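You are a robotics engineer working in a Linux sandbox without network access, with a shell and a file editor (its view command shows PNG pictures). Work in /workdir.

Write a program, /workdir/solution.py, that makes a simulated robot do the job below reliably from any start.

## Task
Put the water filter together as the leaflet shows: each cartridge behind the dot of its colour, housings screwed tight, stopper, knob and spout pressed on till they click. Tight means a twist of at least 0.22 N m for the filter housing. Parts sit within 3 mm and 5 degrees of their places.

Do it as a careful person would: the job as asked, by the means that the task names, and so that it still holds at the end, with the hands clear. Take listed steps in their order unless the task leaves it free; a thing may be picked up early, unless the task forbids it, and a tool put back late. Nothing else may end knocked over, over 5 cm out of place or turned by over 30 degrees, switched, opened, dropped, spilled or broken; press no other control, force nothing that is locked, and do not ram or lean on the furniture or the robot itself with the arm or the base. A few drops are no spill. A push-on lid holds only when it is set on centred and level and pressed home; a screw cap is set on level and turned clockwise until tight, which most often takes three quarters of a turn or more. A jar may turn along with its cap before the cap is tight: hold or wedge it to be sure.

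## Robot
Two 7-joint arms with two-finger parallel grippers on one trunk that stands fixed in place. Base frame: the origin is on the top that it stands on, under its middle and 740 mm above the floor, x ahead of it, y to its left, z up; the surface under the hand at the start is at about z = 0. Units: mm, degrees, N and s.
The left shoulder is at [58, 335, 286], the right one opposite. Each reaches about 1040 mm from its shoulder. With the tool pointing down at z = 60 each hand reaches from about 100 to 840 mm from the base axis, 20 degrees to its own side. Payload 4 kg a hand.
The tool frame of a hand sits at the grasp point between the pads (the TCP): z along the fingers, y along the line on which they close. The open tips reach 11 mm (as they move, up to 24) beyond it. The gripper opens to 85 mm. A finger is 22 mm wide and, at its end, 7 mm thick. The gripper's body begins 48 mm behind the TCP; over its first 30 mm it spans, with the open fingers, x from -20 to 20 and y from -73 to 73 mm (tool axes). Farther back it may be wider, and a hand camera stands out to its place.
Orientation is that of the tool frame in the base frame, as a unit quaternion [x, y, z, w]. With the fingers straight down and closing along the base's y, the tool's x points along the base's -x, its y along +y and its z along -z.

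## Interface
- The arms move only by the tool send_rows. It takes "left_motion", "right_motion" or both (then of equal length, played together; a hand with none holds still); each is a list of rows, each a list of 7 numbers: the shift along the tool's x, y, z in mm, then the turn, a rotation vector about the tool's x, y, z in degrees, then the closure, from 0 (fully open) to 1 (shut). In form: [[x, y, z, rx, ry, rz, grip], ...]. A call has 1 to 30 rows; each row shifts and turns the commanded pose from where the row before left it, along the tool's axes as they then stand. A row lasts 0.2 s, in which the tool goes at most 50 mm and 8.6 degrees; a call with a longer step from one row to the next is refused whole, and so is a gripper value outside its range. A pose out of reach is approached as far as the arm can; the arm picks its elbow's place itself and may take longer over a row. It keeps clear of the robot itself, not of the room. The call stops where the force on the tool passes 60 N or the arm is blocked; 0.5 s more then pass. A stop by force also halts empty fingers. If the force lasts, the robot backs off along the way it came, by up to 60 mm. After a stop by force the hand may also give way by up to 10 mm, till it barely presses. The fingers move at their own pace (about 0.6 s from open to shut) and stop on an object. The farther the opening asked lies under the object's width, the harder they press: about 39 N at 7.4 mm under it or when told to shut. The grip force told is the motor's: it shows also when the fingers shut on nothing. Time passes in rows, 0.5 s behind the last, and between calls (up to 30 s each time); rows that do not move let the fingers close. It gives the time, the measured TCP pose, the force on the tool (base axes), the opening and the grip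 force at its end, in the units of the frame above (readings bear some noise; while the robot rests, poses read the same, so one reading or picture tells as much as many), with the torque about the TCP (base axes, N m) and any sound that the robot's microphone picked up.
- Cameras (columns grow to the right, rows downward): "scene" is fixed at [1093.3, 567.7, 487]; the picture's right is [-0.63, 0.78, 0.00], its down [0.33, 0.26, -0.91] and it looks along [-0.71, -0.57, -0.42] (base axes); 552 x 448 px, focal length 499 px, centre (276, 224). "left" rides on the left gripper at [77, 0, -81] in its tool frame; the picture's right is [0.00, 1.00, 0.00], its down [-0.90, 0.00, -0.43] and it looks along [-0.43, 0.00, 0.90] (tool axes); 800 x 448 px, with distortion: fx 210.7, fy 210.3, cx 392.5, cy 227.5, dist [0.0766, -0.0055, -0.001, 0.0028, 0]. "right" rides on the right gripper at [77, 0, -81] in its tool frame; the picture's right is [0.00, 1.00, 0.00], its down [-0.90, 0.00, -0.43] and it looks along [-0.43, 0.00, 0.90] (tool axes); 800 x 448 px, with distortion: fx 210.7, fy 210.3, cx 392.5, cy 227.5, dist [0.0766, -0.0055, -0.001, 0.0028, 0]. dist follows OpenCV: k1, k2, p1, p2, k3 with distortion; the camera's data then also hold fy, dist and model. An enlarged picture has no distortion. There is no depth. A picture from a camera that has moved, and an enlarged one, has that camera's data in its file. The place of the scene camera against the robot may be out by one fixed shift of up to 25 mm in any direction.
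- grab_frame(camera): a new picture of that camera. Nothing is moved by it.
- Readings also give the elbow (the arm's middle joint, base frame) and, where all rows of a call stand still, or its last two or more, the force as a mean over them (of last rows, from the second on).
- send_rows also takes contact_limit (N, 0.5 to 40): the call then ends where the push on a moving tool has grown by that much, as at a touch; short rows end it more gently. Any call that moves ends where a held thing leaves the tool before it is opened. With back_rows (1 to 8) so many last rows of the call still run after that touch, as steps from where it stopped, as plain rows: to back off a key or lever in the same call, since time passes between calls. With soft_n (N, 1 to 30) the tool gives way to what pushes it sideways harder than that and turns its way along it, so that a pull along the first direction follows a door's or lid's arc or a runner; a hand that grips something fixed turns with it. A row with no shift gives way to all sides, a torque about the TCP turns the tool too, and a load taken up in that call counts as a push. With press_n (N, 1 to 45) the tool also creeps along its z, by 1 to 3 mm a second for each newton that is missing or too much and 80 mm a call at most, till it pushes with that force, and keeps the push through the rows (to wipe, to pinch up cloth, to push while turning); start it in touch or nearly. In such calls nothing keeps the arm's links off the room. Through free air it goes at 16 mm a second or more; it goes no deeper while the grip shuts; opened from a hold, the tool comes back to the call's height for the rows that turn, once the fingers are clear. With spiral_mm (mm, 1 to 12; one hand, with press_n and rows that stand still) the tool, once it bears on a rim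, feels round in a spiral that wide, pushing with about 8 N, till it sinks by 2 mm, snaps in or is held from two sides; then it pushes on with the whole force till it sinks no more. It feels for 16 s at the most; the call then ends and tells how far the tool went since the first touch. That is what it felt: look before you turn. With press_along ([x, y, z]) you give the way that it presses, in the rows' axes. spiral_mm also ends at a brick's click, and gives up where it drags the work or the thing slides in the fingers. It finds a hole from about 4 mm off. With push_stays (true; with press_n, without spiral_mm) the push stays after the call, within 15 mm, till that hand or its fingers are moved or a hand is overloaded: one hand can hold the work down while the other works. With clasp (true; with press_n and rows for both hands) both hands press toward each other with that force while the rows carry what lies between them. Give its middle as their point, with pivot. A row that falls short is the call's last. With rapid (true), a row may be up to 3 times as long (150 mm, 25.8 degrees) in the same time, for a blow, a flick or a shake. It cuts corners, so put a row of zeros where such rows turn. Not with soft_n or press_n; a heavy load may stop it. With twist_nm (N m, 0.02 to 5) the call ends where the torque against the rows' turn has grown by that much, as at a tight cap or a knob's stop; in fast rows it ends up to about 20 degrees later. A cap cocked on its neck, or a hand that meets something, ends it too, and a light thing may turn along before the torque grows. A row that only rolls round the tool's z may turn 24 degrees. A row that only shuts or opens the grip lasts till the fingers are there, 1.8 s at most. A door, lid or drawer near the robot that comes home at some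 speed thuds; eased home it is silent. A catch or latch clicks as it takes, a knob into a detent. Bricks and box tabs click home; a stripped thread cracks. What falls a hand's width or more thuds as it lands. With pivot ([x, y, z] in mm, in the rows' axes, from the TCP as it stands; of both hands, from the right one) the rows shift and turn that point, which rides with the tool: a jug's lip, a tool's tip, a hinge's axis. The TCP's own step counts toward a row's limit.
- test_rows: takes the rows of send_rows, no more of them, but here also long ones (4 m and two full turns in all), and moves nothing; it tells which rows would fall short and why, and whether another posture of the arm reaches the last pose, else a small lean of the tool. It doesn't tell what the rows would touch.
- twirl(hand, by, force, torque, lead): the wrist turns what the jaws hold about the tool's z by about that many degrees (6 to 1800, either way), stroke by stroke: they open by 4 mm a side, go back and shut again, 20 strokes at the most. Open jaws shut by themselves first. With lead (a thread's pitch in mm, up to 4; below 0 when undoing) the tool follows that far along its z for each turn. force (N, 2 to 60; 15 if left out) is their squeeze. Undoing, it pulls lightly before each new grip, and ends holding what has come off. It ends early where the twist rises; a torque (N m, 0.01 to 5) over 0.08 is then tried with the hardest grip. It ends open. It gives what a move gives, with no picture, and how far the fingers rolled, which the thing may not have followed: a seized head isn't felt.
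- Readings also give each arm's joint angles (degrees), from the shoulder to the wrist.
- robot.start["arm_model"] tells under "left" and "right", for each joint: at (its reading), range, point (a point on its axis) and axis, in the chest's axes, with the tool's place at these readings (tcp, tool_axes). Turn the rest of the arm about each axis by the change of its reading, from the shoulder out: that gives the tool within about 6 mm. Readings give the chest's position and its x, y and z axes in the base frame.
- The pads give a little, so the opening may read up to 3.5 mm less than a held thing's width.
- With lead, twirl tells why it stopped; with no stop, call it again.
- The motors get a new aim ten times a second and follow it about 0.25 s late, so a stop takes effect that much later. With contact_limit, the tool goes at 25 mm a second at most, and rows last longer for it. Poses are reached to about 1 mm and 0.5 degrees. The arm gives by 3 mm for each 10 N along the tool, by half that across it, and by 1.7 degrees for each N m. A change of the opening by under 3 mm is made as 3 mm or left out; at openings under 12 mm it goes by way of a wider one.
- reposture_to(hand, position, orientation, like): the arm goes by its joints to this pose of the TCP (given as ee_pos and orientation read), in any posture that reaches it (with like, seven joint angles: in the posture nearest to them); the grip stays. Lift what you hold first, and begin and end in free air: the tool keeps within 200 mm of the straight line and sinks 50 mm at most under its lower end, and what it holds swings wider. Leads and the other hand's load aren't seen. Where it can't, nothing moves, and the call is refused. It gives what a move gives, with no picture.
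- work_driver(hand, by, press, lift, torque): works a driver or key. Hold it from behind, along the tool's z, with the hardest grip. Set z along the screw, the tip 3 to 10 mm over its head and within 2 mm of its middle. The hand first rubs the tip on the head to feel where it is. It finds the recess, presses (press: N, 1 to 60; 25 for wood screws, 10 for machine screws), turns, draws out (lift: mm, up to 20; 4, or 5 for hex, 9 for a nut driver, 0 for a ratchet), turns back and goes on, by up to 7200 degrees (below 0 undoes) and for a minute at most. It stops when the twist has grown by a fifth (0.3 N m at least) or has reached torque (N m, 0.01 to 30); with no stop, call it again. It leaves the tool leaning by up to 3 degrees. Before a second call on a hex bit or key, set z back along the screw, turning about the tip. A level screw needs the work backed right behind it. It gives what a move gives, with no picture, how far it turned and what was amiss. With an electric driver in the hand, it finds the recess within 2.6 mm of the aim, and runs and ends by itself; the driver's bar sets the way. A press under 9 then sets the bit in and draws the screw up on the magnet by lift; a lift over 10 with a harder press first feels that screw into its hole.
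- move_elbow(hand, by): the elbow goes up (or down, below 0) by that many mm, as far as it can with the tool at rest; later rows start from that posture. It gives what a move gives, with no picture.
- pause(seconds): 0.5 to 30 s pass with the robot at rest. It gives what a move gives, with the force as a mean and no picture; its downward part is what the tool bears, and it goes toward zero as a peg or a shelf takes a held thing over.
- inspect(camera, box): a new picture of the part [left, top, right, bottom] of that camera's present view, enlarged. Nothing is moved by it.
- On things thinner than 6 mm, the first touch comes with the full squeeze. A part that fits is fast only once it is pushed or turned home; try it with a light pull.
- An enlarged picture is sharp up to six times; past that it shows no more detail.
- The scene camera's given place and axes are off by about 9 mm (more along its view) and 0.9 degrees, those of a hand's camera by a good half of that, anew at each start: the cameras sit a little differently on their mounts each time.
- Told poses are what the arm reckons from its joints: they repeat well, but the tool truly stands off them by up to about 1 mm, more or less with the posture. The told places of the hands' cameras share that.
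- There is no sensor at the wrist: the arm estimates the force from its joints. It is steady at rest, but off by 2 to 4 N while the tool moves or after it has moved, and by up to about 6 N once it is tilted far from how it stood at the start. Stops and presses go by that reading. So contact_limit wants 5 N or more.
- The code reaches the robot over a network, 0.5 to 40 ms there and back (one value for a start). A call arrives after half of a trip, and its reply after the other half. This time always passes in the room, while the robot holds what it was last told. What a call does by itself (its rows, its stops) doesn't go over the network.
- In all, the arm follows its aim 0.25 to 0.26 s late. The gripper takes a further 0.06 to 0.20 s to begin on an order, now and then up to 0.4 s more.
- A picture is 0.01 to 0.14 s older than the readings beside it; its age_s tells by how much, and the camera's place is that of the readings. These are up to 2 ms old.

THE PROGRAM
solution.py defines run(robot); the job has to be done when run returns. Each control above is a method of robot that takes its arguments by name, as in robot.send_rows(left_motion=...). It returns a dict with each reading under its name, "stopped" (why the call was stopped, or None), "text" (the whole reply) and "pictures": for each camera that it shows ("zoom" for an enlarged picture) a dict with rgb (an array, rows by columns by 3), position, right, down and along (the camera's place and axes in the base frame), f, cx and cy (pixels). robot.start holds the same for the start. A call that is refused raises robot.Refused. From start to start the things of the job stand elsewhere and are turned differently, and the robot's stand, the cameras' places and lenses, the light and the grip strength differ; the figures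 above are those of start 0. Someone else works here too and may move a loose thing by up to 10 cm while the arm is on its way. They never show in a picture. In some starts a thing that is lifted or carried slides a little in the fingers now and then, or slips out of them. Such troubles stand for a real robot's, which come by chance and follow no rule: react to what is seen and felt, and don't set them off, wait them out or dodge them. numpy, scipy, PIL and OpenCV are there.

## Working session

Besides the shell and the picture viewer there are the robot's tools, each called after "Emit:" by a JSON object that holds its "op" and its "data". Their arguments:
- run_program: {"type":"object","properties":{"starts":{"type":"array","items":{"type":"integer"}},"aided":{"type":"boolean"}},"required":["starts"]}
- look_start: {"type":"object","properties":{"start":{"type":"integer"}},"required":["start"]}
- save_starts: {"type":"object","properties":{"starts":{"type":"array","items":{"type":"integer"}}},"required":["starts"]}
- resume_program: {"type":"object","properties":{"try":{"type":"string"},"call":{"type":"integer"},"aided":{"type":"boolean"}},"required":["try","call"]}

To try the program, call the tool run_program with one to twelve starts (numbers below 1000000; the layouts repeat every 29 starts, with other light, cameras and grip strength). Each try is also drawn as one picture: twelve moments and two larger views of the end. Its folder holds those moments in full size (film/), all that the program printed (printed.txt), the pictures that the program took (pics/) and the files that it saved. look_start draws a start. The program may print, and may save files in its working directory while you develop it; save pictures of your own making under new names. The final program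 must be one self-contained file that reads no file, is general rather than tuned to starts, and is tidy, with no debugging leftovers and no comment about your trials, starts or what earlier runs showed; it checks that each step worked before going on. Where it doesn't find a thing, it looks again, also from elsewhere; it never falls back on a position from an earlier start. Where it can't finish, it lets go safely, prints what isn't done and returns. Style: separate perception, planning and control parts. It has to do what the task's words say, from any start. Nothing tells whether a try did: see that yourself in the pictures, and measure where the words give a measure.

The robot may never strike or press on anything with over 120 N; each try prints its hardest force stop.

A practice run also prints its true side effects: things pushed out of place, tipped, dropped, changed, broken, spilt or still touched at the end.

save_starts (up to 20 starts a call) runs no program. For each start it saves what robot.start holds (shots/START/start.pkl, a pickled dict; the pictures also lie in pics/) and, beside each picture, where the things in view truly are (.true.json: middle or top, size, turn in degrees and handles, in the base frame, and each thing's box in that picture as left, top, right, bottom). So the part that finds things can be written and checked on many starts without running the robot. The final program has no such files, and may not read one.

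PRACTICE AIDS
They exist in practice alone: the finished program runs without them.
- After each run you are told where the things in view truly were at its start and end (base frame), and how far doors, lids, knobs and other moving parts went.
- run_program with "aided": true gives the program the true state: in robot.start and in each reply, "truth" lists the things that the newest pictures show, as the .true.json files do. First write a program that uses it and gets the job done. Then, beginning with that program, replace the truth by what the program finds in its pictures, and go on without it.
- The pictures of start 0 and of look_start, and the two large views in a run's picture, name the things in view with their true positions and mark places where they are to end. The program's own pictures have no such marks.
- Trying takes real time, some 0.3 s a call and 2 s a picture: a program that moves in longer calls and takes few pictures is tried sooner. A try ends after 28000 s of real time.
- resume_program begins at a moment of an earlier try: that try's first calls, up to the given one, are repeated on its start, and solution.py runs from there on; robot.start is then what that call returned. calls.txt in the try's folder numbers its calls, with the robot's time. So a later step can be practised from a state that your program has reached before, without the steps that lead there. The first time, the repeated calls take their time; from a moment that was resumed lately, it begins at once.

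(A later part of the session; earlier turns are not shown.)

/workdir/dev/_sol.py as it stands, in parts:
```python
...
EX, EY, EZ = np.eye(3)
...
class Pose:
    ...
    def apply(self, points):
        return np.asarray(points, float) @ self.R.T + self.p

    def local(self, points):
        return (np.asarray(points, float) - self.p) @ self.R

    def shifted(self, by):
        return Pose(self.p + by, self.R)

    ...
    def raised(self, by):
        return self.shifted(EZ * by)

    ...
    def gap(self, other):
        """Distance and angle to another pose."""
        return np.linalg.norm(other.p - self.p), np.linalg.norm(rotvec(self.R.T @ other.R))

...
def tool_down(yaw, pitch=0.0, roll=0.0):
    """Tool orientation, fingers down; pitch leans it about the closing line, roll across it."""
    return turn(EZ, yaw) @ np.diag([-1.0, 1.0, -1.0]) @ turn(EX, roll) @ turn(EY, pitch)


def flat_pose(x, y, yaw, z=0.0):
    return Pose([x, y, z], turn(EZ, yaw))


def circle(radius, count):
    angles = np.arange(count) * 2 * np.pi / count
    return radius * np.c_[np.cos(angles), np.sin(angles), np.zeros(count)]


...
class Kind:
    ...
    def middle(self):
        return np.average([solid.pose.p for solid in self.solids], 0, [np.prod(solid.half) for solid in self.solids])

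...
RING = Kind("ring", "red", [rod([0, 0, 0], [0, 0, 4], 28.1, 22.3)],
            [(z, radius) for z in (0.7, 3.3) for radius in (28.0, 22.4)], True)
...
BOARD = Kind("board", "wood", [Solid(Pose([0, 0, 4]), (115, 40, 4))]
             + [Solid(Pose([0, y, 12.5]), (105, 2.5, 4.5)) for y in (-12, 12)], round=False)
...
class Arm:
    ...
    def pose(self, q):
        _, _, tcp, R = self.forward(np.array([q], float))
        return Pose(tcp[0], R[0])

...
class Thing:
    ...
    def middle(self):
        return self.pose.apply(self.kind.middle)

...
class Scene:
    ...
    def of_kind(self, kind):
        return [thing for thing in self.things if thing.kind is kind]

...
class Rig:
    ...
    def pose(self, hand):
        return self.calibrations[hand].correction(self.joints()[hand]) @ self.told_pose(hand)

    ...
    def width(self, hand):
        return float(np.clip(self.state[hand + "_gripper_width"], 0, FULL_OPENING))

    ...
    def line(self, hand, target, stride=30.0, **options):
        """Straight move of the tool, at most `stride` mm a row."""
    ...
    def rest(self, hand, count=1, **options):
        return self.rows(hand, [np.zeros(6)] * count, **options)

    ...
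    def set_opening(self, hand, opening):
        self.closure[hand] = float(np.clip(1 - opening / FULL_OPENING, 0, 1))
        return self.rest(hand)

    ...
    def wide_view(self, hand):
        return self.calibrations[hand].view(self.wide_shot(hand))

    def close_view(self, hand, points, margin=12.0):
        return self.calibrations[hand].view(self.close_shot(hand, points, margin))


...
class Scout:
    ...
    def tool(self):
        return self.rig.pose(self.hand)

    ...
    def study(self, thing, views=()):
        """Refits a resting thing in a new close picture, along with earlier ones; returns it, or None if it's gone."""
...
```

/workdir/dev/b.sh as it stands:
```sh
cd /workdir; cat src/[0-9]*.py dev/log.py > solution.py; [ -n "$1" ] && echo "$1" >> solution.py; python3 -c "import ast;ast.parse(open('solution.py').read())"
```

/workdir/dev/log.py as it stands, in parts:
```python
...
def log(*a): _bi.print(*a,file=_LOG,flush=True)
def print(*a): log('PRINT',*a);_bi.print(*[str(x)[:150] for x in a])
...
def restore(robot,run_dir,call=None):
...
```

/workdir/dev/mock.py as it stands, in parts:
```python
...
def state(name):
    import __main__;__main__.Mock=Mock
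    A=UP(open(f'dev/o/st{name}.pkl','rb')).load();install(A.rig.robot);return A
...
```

View /workdir/start0/pics/000_right.png

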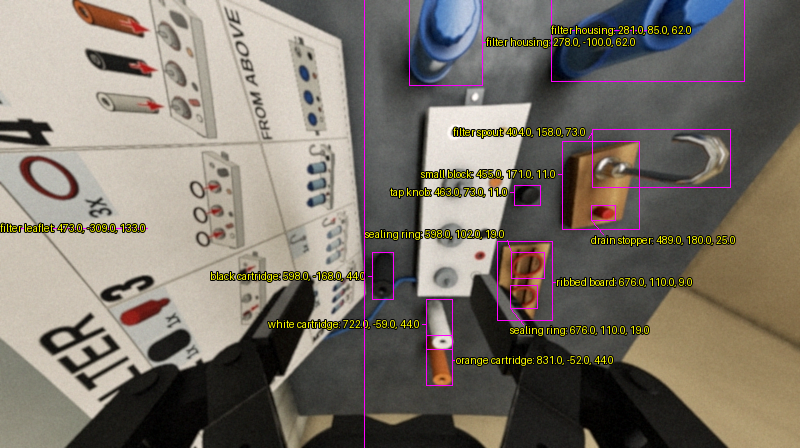

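```bash
cd /workdir && cat runs/021_start88/log.txt | cut -c1-190 | head -40; echo ----; cat runs/023_start88/log.txt | cut -c1-190 | head -50; tail -40 runs/023_start88/solution.py | head -60
```

```text
   fit001 ring v1 q0.49 d[0.5 1.4 0.1] r[ 0. -0.  0.] err[1.2 0.9 0.3] tilt 0/0
turn (np.float64(756.4255782466586), np.float64(70.33119380996213))
    #2 294s send l [738.9, 115.8, 115.1] F[-2.7, -1.6, 0.1] w71.8     
    #3 298s send l [755.9, 115.3, 93.6] F[-1.8, -1.9, -0.4] w71.8     
    #4 300s send l [758.7, 114.3, 45.0] F[-1.4, -1.7, 0.7] w71.8     
    #5 302s send l [759.4, 114.9, 33.9] F[-1.1, -1.7, 0.8] w71.8     
    #6 303s send l [758.5, 114.5, 35.3] F[-0.5, -1.1, -0.2] w71.8     
   fit002 ring v1 q0.69 d[ 0.2 -1.6 -0.1] r[-0.  0.  0.] err[ 1.5 -0.7  0.2] tilt 0/0
    #8 304s send l [758.7, 114.7, 34.8] F[-1.7, -2.0, 1.1] w58.1     
    #9 305s send l [758.8, 114.7, 34.9] F[-1.9, -2.0, 1.1] w58.1     
   fit003 ring v1 q0.57 d[ 0.1  1.3 -1.2] r[0.2 0.3 0. ] err[ 1.9 -0.7 -0.4] tilt 0/0
close 58 58.1 0.1 [{'name': 'sealing ring', 'centre': [757.0, 115.0, 19.0], 'size': [56.0, 56.0, 4.0], 'yaw': -171.0, 'tilt': 0, 'foot_top_z': [17.0, 21.0]}]
    #11 306s send l [757.8, 115.7, 73.8] F[-1.4, -1.2, 0.1] w58.1     
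   fit004 ring v1 q0.04 d[-0.1  0.7  0.2] r[-0. -0.  0.] err[ 0.8 -0.2 39.9] tilt 0/0
lifted 58.1 0.1 [{'name': 'sealing ring', 'centre': [757.0, 115.0, 19.0], 'size': [56.0, 56.0, 4.0], 'yaw': -171.0, 'tilt': 0, 'foot_top_z': [17.0, 21.0]}]
    #13 309s send l [759.5, 113.8, 35.8] F[-2.5, -0.9, 0.4] w58.1     
    #14 310s send l [759.7, 114.1, 35.0] F[-1.0, -1.4, 0.3] w54.7     
    #15 311s send l [759.7, 114.1, 34.9] F[-1.1, -1.4, 0.2] w54.3     
   fit005 ring v1 q0.61 d[ 1.   1.6 -3.2] r[-0.3 -0.3 -0. ] err[ 3.7  0.1 -2.4] tilt 0/0
close 54.5 54.3 0.7 [{'name': 'sealing ring', 'centre': [757.0, 114.0, 19.0], 'size': [56.0, 56.0, 4.0], 'yaw': -171.0, 'tilt': 0, 'foot_top_z': [17.0, 21.0]}]
    #17 312s send l [757.2, 115.3, 74.4] F[-1.6, -1.6, -0.4] w54.0     
   fit006 ring v1 q0.04 d[0.6 1.1 0.4] r[-0.1  0.  -0. ] err[ 0.9  0.8 40.6] tilt 0/0
lifted 54.0 0.0 [{'name': 'sealing ring', 'centre': [757.0, 114.0, 19.0], 'size': [56.0, 56.0, 4.0], 'yaw': -171.0, 'tilt': 0, 'foot_top_z': [17.0, 21.0]}]
    #19 315s send l [758.7, 114.5, 33.5] F[-1.6, -1.0, 0.9] w54.3     
    #20 317s send l [758.7, 114.7, 33.5] F[-1.8, -1.1, 0.6] w51.3     
    #21 318s send l [758.7, 114.7, 33.5] F[-1.9, -1.0, 0.5] w51.3     
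   fit007 ring v1 q0.38 d[ 0.4  0.9 -0. ] r[ 0.1 -0.1  0. ] err[ 2.   1.  -0.6] tilt 0/0
close 51 51.3 1.0 [{'name': 'sealing ring', 'centre': [757.0, 113.0, 19.0], 'size': [56.0, 56.0, 4.0], 'yaw': -171.0, 'tilt': 0, 'foot_top_z': [17.0, 21.0]}]
    #23 319s send l [758.1, 114.5, 74.5] F[-2.6, -1.5, -1.1] w51.3     
   fit008 ring v1 q0.02 d[ 0.1  0.2 -0.1] r[ 0.1  0.1 -0. ] err[ 0.3 -1.  40.3] tilt 0/0
lifted 51.3 0.0 [{'name': 'sealing ring', 'centre': [758.0, 114.0, 19.0], 'size': [56.0, 56.0, 4.0], 'yaw': -169.0, 'tilt': 0, 'foot_top_z': [17.0, 21.0]}]
    #25 322s send l [759.4, 114.0, 40.9] F[-3.9, -0.7, 8.8] w52.1     
    #26 324s send l [760.6, 114.0, 40.6] F[-1.4, 0.5, 0.9] w30.0  stopped in row 1 (left hand): the held thing left the tool   
    #27 325s send l [760.6, 114.0, 40.6] F[-0.8, 0.1, 0.9] w30.0     
   fit009 ring v1 q0.20 d[ -0.1 -12.   -0.2] r[-0.2 -0.  -0. ] err[-2.4 11.2  9.3] tilt 1/21
30 30.0 0.2 [{'name': 'sealing ring', 'centre': [763.0, 89.0, 16.0], 'size': [56.0, 56.0, 4.0], 'yaw': -172.0, 'tilt': 21, 'foot_top_z': [5.0, 28.0]}]
    #29 326s send l [760.5, 113.9, 40.4] F[-1.4, -0.2, -0.2] w69.9     
    #30 327s send l [757.5, 114.9, 73.7] F[-1.7, -0.8, 0.8] w69.9     
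   fit010 ring v1 q0.06 d[0.2 0.1 0. ] r[-0.  0.  0.] err[-4.3 24.4  3.2] tilt 0/21
open 69.9 0.1 [{'name': 'sealing ring', 'centre': [763.0, 89.0, 16.0], 'size': [56.0, 56.0, 4.0], 'yaw': -172.0, 'tilt': 21, 'foot_top_z': [5.0, 28.0]}]
----
    #1 293s send l [738.9, 115.8, 115.0] F[-2.6, -1.5, 0.2] w23.6     
   fit001 ring v1 q0.76 d[-0.1  0.2  0. ] r[-0. -0.  0.] err[ 0.7 -0.3  0.2] tilt 0/0
    #3 294s send l [733.2, 119.6, 67.9] F[-1.4, -0.1, -0.6] w23.6     
    #4 296s send l [733.6, 120.7, 48.3] F[-0.7, -0.4, 0.9] w23.6     
    #5 297s send l [734.2, 120.3, 42.1] F[-1.1, -0.7, 1.0] w23.6     
    #6 298s send l [733.4, 119.4, 43.4] F[-2.0, -0.6, 0.2] w23.6     
    #7 299s send l [733.7, 118.8, 45.1] F[-0.6, -1.0, 1.8] w0.0     
    #8 300s send l [733.7, 118.8, 45.1] F[-0.5, -1.1, 1.8] w0.0     
    #9 302s send l [734.2, 120.9, 55.7] F[-0.4, -1.8, 0.4] w0.0     
    #10 303s send l [734.1, 120.8, 82.6] F[-0.9, -0.1, -1.0] w0.0     
    #11 304s send l [702.9, 119.5, 103.3] F[-1.1, -1.3, -0.7] w0.0     
    #12 304s send l [733.9, 120.6, 62.5] F[-0.4, -0.8, 1.2] w0.0     
RESULT 0 [19.2  1.8] [0.0, 0.0, 0.0, 0.0, 0.0] [([757.0, 115.0, 19.0], 0)]
    #14 306s send l [733.6, 119.1, 45.2] F[-2.1, -1.7, 2.8] w0.0     
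    #15 307s send l [733.9, 119.1, 42.7] F[-1.5, -0.7, -0.4] w20.1     
    #16 308s send l [733.2, 120.9, 103.0] F[-1.7, -0.8, -0.2] w20.1     
    #17 309s send l [733.4, 120.8, 103.4] F[-2.0, -0.2, 0.1] w23.9     
   fit002 ring v1 q0.78 d[1.2 1.4 0.1] r[ 0. -0.  0.] err[-0.1  0.1  0.4] tilt 0/0
    #19 311s send l [734.7, 120.8, 67.1] F[-2.3, -1.4, -0.2] w23.9     
    #20 312s send l [735.4, 121.5, 46.1] F[-0.6, -0.8, -0.9] w23.9     
    #21 314s send l [735.2, 121.8, 42.6] F[-2.2, -0.9, 0.7] w23.9     
    #22 314s send l [735.2, 121.9, 42.5] F[-2.1, -1.0, 0.7] w23.9     
    #23 315s send l [734.9, 121.6, 41.6] F[-2.7, -2.3, 0.4] w8.0     
    #24 316s send l [735.0, 121.6, 41.6] F[-2.8, -2.2, 0.7] w8.0     
    #25 318s send l [735.0, 121.5, 56.5] F[-1.8, -0.5, -0.4] w8.0     
    #26 320s send l [734.6, 121.3, 81.3] F[-2.2, -0.4, -1.3] w0.0  stopped in row 2 (left hand): the held thing left the tool   
    #27 320s send l [704.4, 121.6, 102.0] F[-1.2, -0.4, -0.4] w0.0     
    #28 321s send l [735.3, 121.1, 61.5] F[-1.9, -1.8, -0.5] w0.0     
RESULT -1 [15.7  0.7] [8.0, 8.0, 0.0, 0.0, 0.0] [([751.0, 120.0, 19.0], 0)]
    #30 324s send l [735.3, 121.4, 44.9] F[-3.2, 1.1, 4.1] w0.0     
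    #31 325s send l [735.4, 121.6, 45.1] F[-2.1, -0.3, 0.9] w20.1     
    #32 326s send l [734.6, 122.1, 98.7] F[-1.2, -1.3, -0.7] w20.1     
    #33 327s send l [734.4, 121.9, 99.4] F[-0.4, -1.8, -0.2] w23.9     
   fit003 ring v1 q0.80 d[-10.4   5.3   0.1] r[ 0. -0.  0.] err[ 0.5 -0.6  0.4] tilt 0/0
    #35 328s send l [724.9, 126.7, 68.5] F[-0.3, -0.7, 1.6] w23.9     
    #36 330s send l [723.7, 126.5, 47.0] F[-1.2, 0.7, 0.3] w23.9     
    #37 331s send l [725.3, 127.4, 43.2] F[-1.7, -1.8, -0.6] w23.9     
    #38 332s send l [724.4, 126.4, 42.8] F[-1.6, -1.0, 0.0] w23.9     
    #39 333s send l [724.4, 126.3, 42.8] F[-1.6, -0.9, 0.3] w7.2     
    #40 334s send l [724.4, 126.3, 42.8] F[-1.7, -0.9, 0.2] w7.2     
    #41 336s send l [724.1, 127.9, 56.1] F[-0.8, -1.9, -0.3] w7.2     
    #42 338s send l [723.9, 125.0, 82.8] F[-1.3, -0.6, -0.8] w7.2     
    #43 340s send l [696.3, 127.7, 104.0] F[-2.0, -1.1, -1.0] w7.2     
    #44 341s send l [723.7, 126.5, 62.7] F[-1.0, 0.6, -1.3] w7.2     
RESULT 0 [17.   0.2] [7.2, 7.2, 7.2, 7.2, 7.2] [([747.0, 120.0, 39.0], 1)]
    #46 343s send l [724.9, 127.5, 42.9] F[-1.4, -2.5, 0.2] w7.2     
    #47 344s send l [724.8, 127.5, 42.6] F[-1.6, -0.6, 0.3] w20.1     
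    #48 345s send l [724.1, 127.1, 103.6] F[-1.6, -2.0, 1.1] w20.1     
    #49 346s send l [724.1, 127.1, 103.7] F[-1.2, -1.5, 0.4] w23.9     
   fit004 ring v1 q0.79 d[-0.1  1.2  0. ] r[ 0. -0.  0.] err[ 0.4 -0.4  0.5] tilt 0/0
    d='/workdir/runs/'+run_dir;now=robot.start;spy=_Spy(robot);W=_pickle.load(open(d+'/world.pkl','rb'))
    S=[_pickle.load(open(f,'rb')) for f in glob.glob(d+'/state*.pkl')]
    spy.start=next((x['start'] for x in S if x['start']),None) or {**_pickle.load(open(f"/workdir/shots/{d.split('start')[1]}/start.pkl",'rb')),**W['start']}
    A=Assembler(spy);A.rig.state={**spy.start,**now};A.scene=sc=Scene(Pose(*W['base']));sc.views=[_loadv(f) for f in glob.glob(d+'/wide*.pkl')]
    if call is None:
        for t,(n,p) in zip(sc.things,W['things']): t.pose=p and Pose(*p)
        for h,e in eval(re.search(r'\nbase .*?(\{.*\})',open(d+'/log.txt').read()).group(1)).items(): A.rig.calibrations[h].errors=np.array(e)
        A.steps=leaflet_steps(sc.base,list(CARTRIDGES));A.rig.closure={h:1-A.rig.width(h)/85 for h in HANDS};return A
    s=_pickle.load(open(f'{d}/state{call}.pkl','rb'));A.hand=s['hand'];A.rig.closure=s['closure'];_ST['n']=call
    for t,(p,m) in zip(sc.things,s['things']): t.pose,t.mounted=p and Pose(*p),m
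    for h,(e,g) in s['cal'].items(): A.rig.calibrations[h].errors,A.rig.calibrations[h].gains=e,g
    A.steps=leaflet_steps(sc.base,[n.split()[0] for n,_,_ in s['seats'][5:8]]);A.last_seen={sc.things[i]:p for i,p in s['last'].items()}
    for x,(n,p,a) in zip(sum(A.steps,[]),s['seats']): x.part,x.attempts=p and sc.things[p],max(a-1,0)
    return A
def go_on(run_dir,call,until=None):
    """run the job on from a dumped state; stop once the named seat is filled"""
    def run(robot):
        try:
            A=restore(robot,run_dir,call)
            if until: A.steps=A.steps[:1+next(i for i,st in enumerate(A.steps) if any(until in x.name for x in st))];A.audit=lambda:None
            for stage in (A.fill_seats,A.leave):
                try: stage()
                except Trouble as t: print('Stopped:',t)
            print('open:',[x.name for x in A.open_seats()])
        except Exception as e: log(_tb.format_exc());_bi.print('CRASH',repr(e)[:200])
        finally: log('END cpu %.0f'%(_time.process_time()-_T0))
    return run
def run(robot):
  try:
    A=restore(robot,'020_start88');A.hand=h='left';rig=A.rig;ring=max(A.scene.of_kind(RING),key=lambda t:t.middle[0])
    ring.pose=ring.pose.shifted([-5,4.5,0]);R=A.tool.R;side=25*np.sign(A.tool.local(ring.middle)[1])
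    tr=lambda:[(t['centre'],t['tilt']) for t in _ST['truth'] if t['name']=='sealing ring' and t['centre'][0]>700]
    for up in (0,-1,0,1.0,1.8,2.6,0):
        rig.set_opening(h,24);A.study(ring)
        aim=Pose(ring.pose.p*[1,1,0]+EZ*(17+fingertip(8)+up)-side*R[:,1],R);rig.line(h,aim.raised(25));rig.line(h,aim.raised(5),4);rig.line(h,aim,2);rig.line(h,aim,2)
        rig.set_opening(h,0);rig.rest(h);z=A.tool.p[2]-fingertip(8),rig.state[h+'_contact_force'][2];W=[rig.width(h)]
        for t,s in (aim.raised(14),1.5),(aim.raised(40),20),(aim.shifted([-30,0,60]),30),(aim.raised(20),30): rig.line(h,t,s);W.append(rig.width(h))
        rig.close_view(h,ring.pose.raised(20).apply(RING.hull));log('RESULT',up,np.round(z,1),W,tr())
        rig.line(h,aim.raised(1),3);rig.set_opening(h,20);rig.line(h,aim.raised(60))
  except Exception as e: log(_tb.format_exc());print('CRASH',e)
```

```bash
cd /workdir && grep -n "slipped" -B22 runs/020_start91/log.txt | cut -c1-170 | head -30; cat dev/rings.py; grep -l "slipped\|left the tool" runs/*/log.txt
```

```text
244-    #186 302s send l [743.8, 108.5, 114.6] F[0.2, -0.1, 0.0] w23.4     
245-    #187 305s send l [743.5, 108.0, 68.8] F[0.2, -0.4, 0.8] w23.4 {'contact_limit': 8.0}    
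246-    #188 306s send l [745.4, 108.9, 53.3] F[0.2, 1.0, 0.4] w23.4 {'contact_limit': 8.0}    
247-    #189 307s send l [744.2, 107.8, 45.2] F[1.0, -0.2, 0.4] w23.4 {'contact_limit': 8.0}    
248-   fit024 ring v1 q0.64 d[ 0.1 -0.  -0.3] r[ 0. -0. -0.] err[0.8 0.8 0.1] tilt 0/0
249-   fit025 ring v2 q0.68 d[-0.  -0.  -0.1] r[-0. -0.  0.] err[ 0.7  0.7 -0. ] tilt 0/0
250-    #191 310s send l [744.3, 108.4, 40.9] F[2.0, -0.3, 3.5] w23.4 {'contact_limit': 6}    
251-    #192 311s send l [744.1, 108.4, 40.9] F[2.5, -0.4, 2.7] w23.4     
252-    #193 312s send l [743.9, 108.7, 41.1] F[1.2, 0.1, 2.9] w8.0     
253-    #194 312s send l [743.9, 108.7, 41.1] F[1.2, 0.0, 2.9] w8.0     
254- > lift
255-    #195 315s send l [744.6, 109.4, 52.3] F[0.1, -0.7, 0.9] w8.0 {'contact_limit': 8.0}    
256-    #196 316s send l [743.1, 108.9, 82.4] F[-1.2, 0.0, -0.5] w8.0     
257- < lift True cpu 0
258- > carry
259-    #197 320s repo l [417.8, -33.0, 112.8] F[0.5, 0.4, 0.4] w4.9    [45, 38, 0, 89, 0, 52, 90] 
260-    #198 321s send l [418.2, -31.5, 108.6] F[0.0, 0.1, 1.3] w4.9     
261- > lower
262-   fit026 ring v1 q0.22 d[-0.4  1.  -0. ] r[ 0. -0. -0.] err[ -8.5 -12.   11.5] tilt 0/34
263-    #200 322s send l [417.8, -31.6, 108.5] F[0.0, 0.1, 0.9] w4.5     
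264-    #201 323s send l [418.7, -32.5, 90.6] F[-0.2, -0.3, -0.4] w4.5 {'contact_limit': 8.0}    
265-    #202 324s send l [417.6, -30.7, 75.4] F[0.2, 0.3, 0.5] w0.0 {'contact_limit': 8.0} stopped in row 3 (left hand): the held thing left the tool   
266:PRINT ring behind the orange dot: the ring slipped out of the fingers
import sys,re,glob
for d in sys.argv[1:]:
    L=open(d+'/log.txt').read().split('\n');out=[]
    for i,l in enumerate(L):
        if l.strip()=='> take ring':
            j=next((j for j in range(i+1,len(L)) if L[j].startswith('> ')),len(L));S=L[i:j]
            k=next((k for k,s in enumerate(S) if "'contact_limit': 6" in s),None)
            if k is None: continue
            g=lambda s:re.search(r'(\d+)s send (.) \[(.*?)\] F\[(.*?)\] w([\d.]+)',s).groups()
            a,b=g(S[k]),g(S[k+3]);W=[re.search(r' w([\d.]+)',s).group(1) for s in S[k+3:] if s.strip().startswith('#')]
            W=[w for n,w in enumerate(W) if w not in W[:n] and float(w)<12]
            e=[re.search(r'q([\d.]+).*err(\[.*?\]) tilt \d+/(\d+)',s).groups() for s in S[k:] if 'fit' in s and 'err' in s][:1]
            print(d[5:],a[0]+'s',a[1],a[2],'T' if 'TOUCH' in S[k] else '-','Fz',a[3].split()[-1],'z',b[2].split()[-1],'w',' '.join(W),*[re.sub(' +',' ',x) for x in (e[0] if e else [])])
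runs/020_start100/log.txt
runs/020_start88/log.txt
runs/020_start91/log.txt
runs/021_start88/log.txt
runs/023_start88/log.txt
```

```bash
cd /workdir && grep RESULT runs/023_start88/log.txt | cut -c1-150; grep -n "left the tool" -B16 -A14 runs/020_start100/log.txt | cut -c1-190; python3 dev/rings.py runs/019_start90 runs/019_start92 runs/020_* runs/01[5678]* | cut -c1-130
```

```text
RESULT 0 [19.2  1.8] [0.0, 0.0, 0.0, 0.0, 0.0] [([757.0, 115.0, 19.0], 0)]
RESULT -1 [15.7  0.7] [8.0, 8.0, 0.0, 0.0, 0.0] [([751.0, 120.0, 19.0], 0)]
RESULT 0 [17.   0.2] [7.2, 7.2, 7.2, 7.2, 7.2] [([747.0, 120.0, 39.0], 1)]
RESULT 1.0 [19.2  2.7] [0.0, 0.0, 0.0, 0.0, 0.0] [([747.0, 116.0, 19.0], 0)]
RESULT 1.8 [19.4  0.4] [0.0, 0.0, 0.0, 0.0, 0.0] [([748.0, 115.0, 19.0], 0)]
RESULT 2.6 [19.6 -0.6] [0.0, 0.0, 0.0, 0.0, 0.0] [([748.0, 115.0, 19.0], 0)]
RESULT 0 [16.8  0.8] [7.2, 7.2, 7.2, 7.2, 7.2] [([747.0, 115.0, 39.0], 2)]
568-    #398 729s send l [328.3, -329.7, 83.7] F[0.2, 0.7, -0.1] w68.9     
569-   fit072 housing v1 q0.71 d[ 0.1 -1.5 -0. ] r[-0.1  0.   0.3] err[-1.2 -0.6  0.3] tilt 91/91
570-    #401 730s send l [326.3, -329.6, 82.8] F[1.8, 0.7, -0.3] w68.9     
571-    #402 733s send l [304.7, -353.5, 50.0] F[3.2, -0.5, -0.4] w68.9 {'contact_limit': 8.0}    
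572-    #403 734s send l [297.4, -361.3, 37.7] F[2.3, -0.2, 0.4] w68.9 {'contact_limit': 8.0}    
573-    #404 735s send l [293.1, -365.7, 33.5] F[3.8, -0.1, 0.9] w68.9 {'contact_limit': 8.0}    
574-   fit073 housing v1 q0.44 d[-0.2  1.1  0.5] r[-1.7 -0.   0.1] err[-0.2 -0.2 -0. ] tilt 89/91
575-   fit074 housing v2 q0.54 d[ 0.3 -0.3  0.8] r[-0.1  0.  -0.1] err[-0.6 -0.1 -0.9] tilt 89/91
576-    #406 736s send l [294.4, -365.2, 32.2] F[0.7, -0.6, -1.4] w68.9 {'contact_limit': 8.0}    
577-    #407 738s send l [294.2, -365.1, 32.0] F[0.8, -0.8, -1.4] w52.4     
578-    #408 739s send l [294.2, -365.1, 32.0] F[0.6, -0.8, -1.1] w52.4     
579-  > lift
580-    #409 741s send l [294.4, -365.2, 45.5] F[0.2, -0.2, -3.2] w52.4 {'contact_limit': 8.0}    
581-    #410 742s send l [294.3, -365.3, 71.6] F[0.7, -0.8, -1.4] w52.4     
582-  < lift True cpu 0
583-  > carry
584:    #411 749s repo l [252.7, -347.2, 109.1] F[0.5, 1.3, 0.9] w0.0  stopped (left hand): the held thing left the tool {'stopped (left hand)': 'the held thing left the tool; the commanded 
585-PRINT housing behind the black dot: the housing slipped out of the fingers
586-> put_away
587- > back_off
588-> advance housing behind the black dot
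589- > seek housing
590-    #412 751s repo l [251.2, -335.5, 234.5] F[0.5, 0.7, 0.0] w0.0    [80, 42, 16, 62, -16, 58, 16] 
591-    #413 752s send l [250.3, -335.6, 234.6] F[1.1, 1.3, 2.8] w85.3     
592-    #415 761s repo l [275.3, -224.6, 199.1] F[0.4, -0.7, -1.4] w85.3    [64, 35, 0, 80, -11, 53, -139] 
593-    #416 762s send l [275.4, -224.7, 199.1] F[0.3, -0.7, -1.3] w85.3     
594-   find housing [(0.75, [252.0, -382.0, 28.0], 91)] cpu 1
595- > plan housing
596- < plan none cpu 0
597- > plan housing
598- < plan right cost 15 gripcost 9 z[-0.77, 0.0, -0.64] open 68.6 in[ 12.5 -44.3  52.7] lift[ 0.  0. 40.] q[-50.  41.   0. 113. -17.  65. -11.] to [ 225.8 -340.2    0.1] cpu 2
019_start90 267s r 342.1, 262.2, 41.1 - Fz 3.7 z 41.4 w 8.1 7.6 0.75 [ 1.2 -0.5 -0.4] 0
019_start90 310s l 417.3, 345.5, 41.0 - Fz 3.7 z 41.4 w 7.6 0.72 [ 0.3 -0.2 -0.5] 1
019_start90 345s l 456.1, 420.8, 41.2 - Fz 2.8 z 41.5 w 8.1 0.72 [ 0.7 -0.5 -0.2] 1
019_start92 306s r 197.8, 179.3, 41.2 - Fz 3.3 z 41.6 w 7.7 0.72 [-0.7 -0.6 0.8] 1
019_start92 344s r 196.0, 252.9, 41.2 - Fz 3.1 z 41.9 w 8.0 0.73 [-0.8 -0.6 0.1] 0
019_start92 384s r 201.9, 336.8, 41.4 - Fz 3.5 z 41.8 w 7.7 0.76 [-0.8 -1.2 0.3] 0
020_start100 270s l 215.4, 41.9, 40.6 - Fz 7.2 z 41.1 w 8.1 0.71 [-0.5 -0.2 0.3] 0
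020_start100 312s r 180.6, 117.9, 40.8 T Fz -0.9 z 41.9 w 8.1 0.71 [ 1.1 -0.4 -1.3] 1
020_start100 346s r 173.7, 193.3, 40.6 - Fz 2.4 z 40.9 w 8.1 0.66 [ 0.6 -0.1 -0.9] 5
020_start103 248s r 538.9, 129.1, 40.7 - Fz 6.3 z 41.2 w 8.1 0.69 [ 0.5 -0.4 0.4] 1
020_start103 289s l 635.6, 161.2, 41.3 - Fz 4.6 z 41.5 w 7.6 0.66 [-0.1 0.3 1.2] 2
020_start103 328s l 725.6, 117.8, 41.2 - Fz 4.1 z 41.6 w 8.1 0.74 [ 0.2 0.2 -0.4] 1
020_start109 258s l 176.2, -16.4, 40.6 - Fz 4.2 z 41.2 w 7.9 7.6 0.73 [-1. -1.1 0.2] 1
020_start109 292s l 175.0, 56.5, 41.0 - Fz 4.1 z 41.3 w 7.9 0.75 [-0.8 -0.8 -0. ] 0
020_start109 342s r 182.3, 157.3, 40.5 - Fz 5.4 z 40.9 w 7.9 0.73 [0.2 0. 0.5] 1
020_start88 226s r 598.6, 72.9, 40.4 - Fz 3.7 z 40.7 w 8.0 0.71 [ 0.9 -0.4 0.2] 0
020_start88 269s l 670.8, 119.2, 41.1 - Fz 3.4 z 41.5 w 8.0 0.78 [ 0.6 -0.1 0.3] 0
020_start88 302s l 733.5, 120.0, 41.2 - Fz 2.4 z 41.7 w 8.0 0.0
020_start88 340s l 732.5, 132.3, 41.0 - Fz 3.3 z 41.5 w 7.6 0.0
020_start91 241s l 676.1, 153.6, 41.0 T Fz 1.4 z 41.8 w 8.0 7.7 0.67 [ 1.5 0.6 -0.3] 1
020_start91 276s l 604.8, 183.8, 40.5 - Fz 4.4 z 41.0 w 8.0 0.72 [1. 0. 0.1] 0
020_start91 310s l 744.3, 108.4, 40.9 - Fz 3.5 z 41.1 w 8.0 4.9 4.5 0.0 0.22 [ -8.5 -12. 11.5] 34
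020_start91 372s l 435.9, -12.4, 62.4 T Fz 1.4 z 63.3 w 0.0
020_start91 640s l 435.2, -14.4, 62.3 T Fz 2.8 z 63.1 w 0.0
020_start98 249s l 628.0, 200.7, 40.8 - Fz 5.2 z 41.3 w 7.6 0.70 [ 2.1 0.5 -0.6] 2
020_start98 288s l 546.6, 199.2, 40.7 - Fz 5.7 z 41.1 w 8.0 0.71 [0.9 0.1 0.1] 1
020_start98 322s l 704.2, 187.3, 40.7 - Fz 5.4 z 41.0 w 7.6 0.67 [ 0.9 -0.2 -0.1] 1
020_start99 240s r 551.6, 119.0, 40.5 - Fz 5.2 z 40.9 w 8.0 0.70 [ 0.7 -0.2 -0.6] 0
020_start99 281s l 628.1, 167.6, 41.9 - Fz 7.1 z 42.4 w 8.0 0.73 [ 0.4 -0.8 0.4] 0
020_start99 312s l 696.8, 178.5, 42.4 - Fz 6.6 z 42.6 w 8.0 0.65 [ 1.8 -0.3 -2. ] 4
017_start58 239s r 586.6, 80.9, 40.9 - Fz 1.2 z 41.2 w 8.0 0.71 [ 0.1 1. -0.6] 0
017_start58 276s l 662.6, 132.1, 41.0 - Fz 2.2 z 41.2 w 8.0 0.74 [-0.3 0.6 0.3] 1
017_start58 307s l 729.5, 135.4, 41.2 - Fz 3.1 z 41.4 w 8.0 0.74 [0. 0.9 0.2] 0
017_start60 252s l 639.9, 185.3, 41.2 - Fz 5.6 z 41.5 w 8.0 0.69 [ 0.9 -0.3 -0.7] 1
017_start60 284s l 571.4, 207.0, 41.2 - Fz 7.4 z 41.7 w 8.0 0.71 [ 0.7 -0.9 -0.1] 0
017_start60 330s l 715.7, 146.6, 41.3 - Fz 6.2 z 41.6 w 8.0 0.71 [ 1. -0.2 0.1] 0
017_start63 271s r 174.5, 173.9, 40.9 - Fz 4.0 z 41.2 w 7.7 7.2 0.80 [-0.1 -0.2 0.4] 0
017_start63 318s l 205.1, 66.6, 24.1 T Fz 2.2 z 25.2 w 7.2 0.70 [-1.3 -1.7 -0.3] 1
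017_start63 363s r 194.7, 251.0, 40.9 - Fz 1.4 z 41.1 w 8.0 0.76 [-1.2 -0.4 0.3] 0
017_start68 244s r 543.1, 110.3, 40.8 - Fz 2.8 z 41.2 w 8.0 0.73 [ 1. -0.5 -0.4] 0
017_start68 282s l 622.5, 157.5, 41.1 - Fz 5.1 z 41.3 w 8.0 0.70 [ 0.9 0. -0.4] 2
017_start68 316s l 692.5, 169.4, 41.2 - Fz 5.6 z 41.5 w 8.0 0.71 [ 1. 0.1 -0.7] 0
```

```bash
cd /workdir && sed -n 178,190p runs/020_start88/calls.txt | cut -c1-120; head -5 runs/023_start88/calls.txt | cut -c1-160; cat > dev/p2.py <<'EOF'
def run(robot):
  try:
    A=restore(robot,'020_start88');A.hand=h='left';rig=A.rig;ring=max(A.scene.of_kind(RING),key=lambda t:t.middle[0]);board=A.scene.of_kind(BOARD)[0]
    ring.pose=ring.pose.shifted([-5,4.5,0])
    tr=lambda n:[(t['centre'],t['tilt'],t['yaw']) for t in _ST['truth'] if t['name']==n and t['centre'][0]>(700 if 'ring' in n else 0)]
    for k in range(4):
        rig.set_opening(h,24);rig.wide_view(h);c,_,yaw=tr('ribbed board')[0];board.pose=flat_pose(c[0],c[1],yaw);A.study(ring);log('board',c,yaw,board.pose.local(ring.middle))
        out=board.pose.R[:,1]*(1 if board.pose.local(ring.middle)[1]>0 else -1)
        R=min((tool_down(yaw+a) for a in (0,180)),key=lambda R:A.tool.gap(Pose(A.tool.p,R))[1])
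        off=abs(board.pose.local(ring.middle)[1])
        aim=Pose(ring.pose.p*[1,1,0]+EZ*(17+24+.7)+25*out,R);rig.line(h,aim.raised(45));rig.line(h,aim.raised(15),8);rig.line(h,aim.raised(3),4);rig.line(h,aim,2,contact_limit=6)
        rig.set_opening(h,13)
        aim=aim.shifted(out*max(0,7.5-off));rig.line(h,aim,2);log('deep');rig.line(h,aim.raised(-7),1.5,contact_limit=6)
        rig.set_opening(h,0);rig.rest(h);z=A.tool.p[2]-24,rig.state[h+'_contact_force'][2];W=[rig.width(h)];aim=A.tool;E=[]
        def look():
            rig.close_view(h,A.tool.apply(circle(50,8)+EZ*24));c=tr('sealing ring') or [(t['centre'],t['tilt']) for t in _ST['truth'] if t['name']=='sealing ring'];E.append((A.tool.local(c[0][0]).round(1).tolist(),c[0][1]))
        look()
        for t,s in (aim.raised(14),1.5),(aim.raised(40),20),(aim.shifted([-30,0,60]),30),(aim.shifted([-20,60,50]),10),(aim.raised(20),30): rig.line(h,t,s);W.append(rig.width(h));look()
        log('RESULT',np.round(z,1),W,E)
        aim=aim.shifted(-out*7);rig.line(h,aim.raised(14),5);rig.line(h,aim.raised(8),3,contact_limit=6);rig.set_opening(h,20);rig.line(h,aim.raised(70));ring.pose=Pose((aim.p-25*out)*[1,1,0]+17*EZ)
  except Exception as e: log(_tb.format_exc());print('CRASH',e)
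EOF
sh dev/b.sh "$(cat dev/p2.py)"
```

```text
178 284.3 s send_rows
179 285.4 s send_rows
180 285.4 s inspect
181 288.5 s send_rows
182 291.4 s reposture_to
183 292.1 s send_rows
184 292.1 s grab_frame
185 292.4 s inspect
186 293.4 s send_rows
187 296.3 s send_rows
188 297.9 s send_rows
189 299.0 s send_rows
190 299.0 s inspect
1 3.6 s reposture_to
2 5.5 s reposture_to
3 6.2 s send_rows
4 6.2 s inspect
5 6.3 s grab_frame
```

Emit:
{"op": "resume_program", "data": {"try": "020_start88", "call": 183, "aided": true}}

```text
start 88: the program ran to its end; ended at 387 s after 108 calls; force stops 0; side effects: none; picture: runs/024_start88/film.png
truly, at the start (base frame, mm): sealing ring middle [762.0, 108.0, 19.0], turned -175.0 degrees; white cartridge middle [714.0, -39.0, 44.0], turned -172.0 degrees; sealing ring middle [684.0, 102.0, 19.0], turned -175.0 degrees; black cartridge middle [735.0, -112.0, 44.0], turned 8.0 degrees; sealing ring middle [606.0, 96.0, 19.0], turned -175.0 degrees; orange cartridge middle [934.0, 83.0, 44.0], turned -131.0 degrees; filter housing middle [278.0, 10.0, 62.0], turned 164.0 degrees; filter housing middle [274.0, -84.0, 62.0], turned 175.0 degrees; filter housing middle [155.0, -1.0, 62.0], turned -148.0 degrees; filter spout middle [254.0, 117.0, 73.0], turned 173.0 degrees; drain stopper middle [341.0, 106.0, 25.0], turned 173.0 degrees; tap knob middle [499.0, 90.0, 11.0], turned 54.0 degrees; filter leaflet middle [451.0, -265.0, 133.0], turned -170.0 degrees; ribbed board middle [684.0, 102.0, 9.0], turned -175.0 degrees; small block middle [306.0, 111.0, 11.0], turned 173.0 degrees
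truly, at the end (base frame, mm): sealing ring middle [759.0, 116.0, 19.0], turned -172.0 degrees; white cartridge middle [714.0, -39.0, 44.0], turned -172.0 degrees; sealing ring middle [525.0, -49.0, 32.0], turned 173.0 degrees; black cartridge middle [735.0, -112.0, 44.0], turned 8.0 degrees; sealing ring middle [615.0, -51.0, 32.0], turned 172.0 degrees; orange cartridge middle [934.0, 83.0, 44.0], turned -131.0 degrees; filter housing middle [278.0, 10.0, 62.0], turned 164.0 degrees; filter housing middle [274.0, -84.0, 62.0], turned 175.0 degrees; filter housing middle [155.0, -1.0, 62.0], turned -148.0 degrees; filter spout middle [255.0, 117.0, 73.0], turned 172.0 degrees; drain stopper middle [570.0, 8.0, 34.0], turned 142.0 degrees; tap knob middle [365.0, 1.0, 41.0], turned 54.0 degrees; ribbed board middle [680.0, 102.0, 9.0], turned -172.0 degrees
```

```bash
cd /workdir; grep -v "^   fit" runs/024_start88/log.txt | cut -c1-250 | head -48;  grep "RESULT\|^board" runs/024_start88/log.txt
```

```text
    #1 293s send l [738.9, 115.8, 115.0] F[-2.6, -1.5, 0.2] w23.6     
board [680.0, 102.0, 9.0] -172.0 [-78.6  -0.8  19.3]
    #4 296s send l [754.2, 139.0, 87.0] F[-2.0, -2.1, 0.1] w23.6     
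    #5 298s send l [754.2, 138.1, 57.7] F[-1.1, -2.0, -0.6] w23.6     
    #6 299s send l [754.3, 138.8, 44.4] F[-0.6, -0.8, 1.2] w23.6     
    #7 300s send l [755.4, 138.2, 43.6] F[-1.7, -0.5, -0.5] w23.6 {'contact_limit': 6}    
    #8 301s send l [755.4, 138.2, 43.5] F[-1.7, -0.5, -0.5] w12.9     
    #9 302s send l [753.5, 145.2, 43.1] F[-1.4, -2.1, -0.6] w12.9     
deep
    #10 304s send l [753.7, 144.8, 35.7] F[-1.9, -2.8, 3.5] w12.9 {'contact_limit': 6}    
    #11 305s send l [752.9, 145.9, 35.2] F[0.1, -0.2, 2.4] w7.6     
    #12 306s send l [752.7, 145.4, 35.1] F[-0.1, -0.7, 1.9] w7.6     
    #14 308s send l [753.1, 145.6, 48.8] F[-1.4, -0.8, -0.7] w7.6     
    #16 309s send l [752.7, 145.3, 74.6] F[-2.4, -1.4, -0.8] w7.6     
    #18 310s send l [722.1, 144.0, 95.7] F[-1.5, -1.0, -0.3] w7.6     
    #20 312s send l [733.0, 206.7, 85.3] F[-2.9, -0.9, -0.5] w7.6     
    #22 313s send l [752.6, 145.9, 54.3] F[-0.8, 0.0, 0.6] w7.6     
RESULT [10.3  1.9] [7.6, 7.6, 7.6, 7.6, 7.6, 7.6] [([-0.2, -23.7, 15.3], 1), ([0.2, -23.9, 15.0], 1), ([-0.2, -23.6, 15.8], 1), ([0.2, -23.3, 14.9], 1), ([0.2, -23.9, 14.6], 1), ([-0.1, -24.3, 15.3], 1)]
    #24 314s send l [753.8, 138.5, 49.2] F[-1.6, -1.1, 0.2] w7.6     
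    #25 315s send l [753.7, 138.3, 43.0] F[-2.7, -1.2, 1.0] w7.6 {'contact_limit': 6}    
    #26 316s send l [753.8, 138.3, 44.1] F[-2.7, -0.8, -0.9] w20.5     
    #27 317s send l [753.7, 138.1, 104.8] F[-1.4, -1.7, -0.6] w20.5     
    #28 318s send l [753.9, 138.6, 104.4] F[-0.7, -1.8, 1.3] w24.3     
board [680.0, 102.0, 9.0] -172.0 [-78.4  -2.2  19.1]
    #31 320s send l [753.3, 139.5, 87.9] F[-0.9, -1.2, -2.0] w24.3     
    #32 321s send l [754.7, 140.1, 57.2] F[-1.9, -0.8, 1.2] w24.3     
    #33 322s send l [754.2, 140.2, 45.1] F[-0.2, -0.6, -0.4] w24.3     
    #34 323s send l [754.0, 139.9, 43.0] F[-1.6, -0.9, 0.8] w24.3 {'contact_limit': 6}    
    #35 324s send l [754.1, 140.0, 42.8] F[-1.5, -1.0, 0.8] w13.3     
    #36 325s send l [753.4, 145.1, 43.0] F[-1.8, -1.1, 0.2] w13.3     
deep
    #37 327s send l [753.5, 145.3, 35.7] F[-1.9, -1.4, 1.7] w13.3 {'contact_limit': 6}    
    #38 328s send l [753.5, 145.1, 35.1] F[-0.9, -0.9, 2.4] w7.6     
    #39 329s send l [753.5, 145.1, 35.1] F[-1.3, -0.8, 2.0] w7.6     
    #41 331s send l [753.1, 145.2, 49.5] F[-1.8, -1.9, -0.7] w7.6     
    #43 332s send l [753.5, 144.9, 74.0] F[-1.3, -0.8, -1.5] w7.6     
    #45 333s send l [722.6, 145.0, 94.6] F[-1.3, -1.0, 0.9] w7.6     
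    #47 335s send l [734.3, 204.9, 85.3] F[-2.1, -2.7, -1.2] w7.6     
    #49 336s send l [753.4, 144.6, 55.8] F[-1.1, -0.3, 0.4] w7.6     
RESULT [10.3  2. ] [7.6, 7.6, 7.6, 7.6, 7.6, 7.6] [([0.5, -24.3, 15.3], 1), ([0.1, -24.4, 14.7], 1), ([0.5, -24.1, 15.2], 1), ([0.6, -24.2, 14.8], 1), ([0.4, -24.2, 15.5], 1), ([0.3, -23.8, 16.0], 1)]
    #51 337s send l [754.8, 137.8, 49.6] F[-0.8, -0.9, -0.3] w7.6     
    #52 338s send l [754.3, 138.5, 42.2] F[-0.9, -0.8, 0.0] w7.6 {'contact_limit': 6}    
    #53 339s send l [754.2, 138.5, 42.0] F[-1.3, -0.7, 0.8] w20.5     
    #54 341s send l [754.8, 138.5, 106.3] F[-1.4, -0.6, -1.1] w20.5     
    #55 342s send l [754.9, 138.6, 105.3] F[-1.6, -1.6, 0.1] w24.3     
board [680.0, 102.0, 9.0] -172.0 [-78.8  -2.2  19.1]
    #58 343s send l [754.0, 139.6, 88.6] F[-1.6, -1.8, 0.4] w24.3     
    #59 344s send l [754.3, 140.3, 56.1] F[-1.4, -0.8, 0.6] w24.3     
board [680.0, 102.0, 9.0] -172.0 [-78.6  -0.8  19.3]
RESULT [10.3  1.9] [7.6, 7.6, 7.6, 7.6, 7.6, 7.6] [([-0.2, -23.7, 15.3], 1), ([0.2, -23.9, 15.0], 1), ([-0.2, -23.6, 15.8], 1), ([0.2, -23.3, 14.9], 1), ([0.2, -23.9, 14.6], 1), ([-0.1, -24.3, 15.3], 1)]
board [680.0, 102.0, 9.0] -172.0 [-78.4  -2.2  19.1]
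RESULT [10.3  2. ] [7.6, 7.6, 7.6, 7.6, 7.6, 7.6] [([0.5, -24.3, 15.3], 1), ([0.1, -24.4, 14.7], 1), ([0.5, -24.1, 15.2], 1), ([0.6, -24.2, 14.8], 1), ([0.4, -24.2, 15.5], 1), ([0.3, -23.8, 16.0], 1)]
board [680.0, 102.0, 9.0] -172.0 [-78.8  -2.2  19.1]
RESULT [10.7 -0.3] [7.6, 7.6, 7.6, 7.6, 7.6, 7.6] [([-0.2, -23.8, 15.7], 0), ([0.2, -24.2, 16.1], 0), ([-0.3, -23.7, 15.7], 0), ([-0.4, -24.3, 15.8], 0), ([-0.3, -24.3, 15.4], 0), ([-0.5, -23.7, 15.9], 0)]
board [680.0, 102.0, 9.0] -172.0 [-80.   -2.3  19. ]
RESULT [11.   0.1] [7.6, 7.6, 7.6, 7.6, 7.6, 7.6] [([-0.1, -24.5, 16.1], 1), ([-0.1, -24.3, 15.6], 1), ([0.1, -24.3, 16.5], 1), ([0.6, -24.1, 16.1], 1), ([0.2, -23.7, 16.6], 1), ([0.2, -24.5, 16.3], 0)]
```

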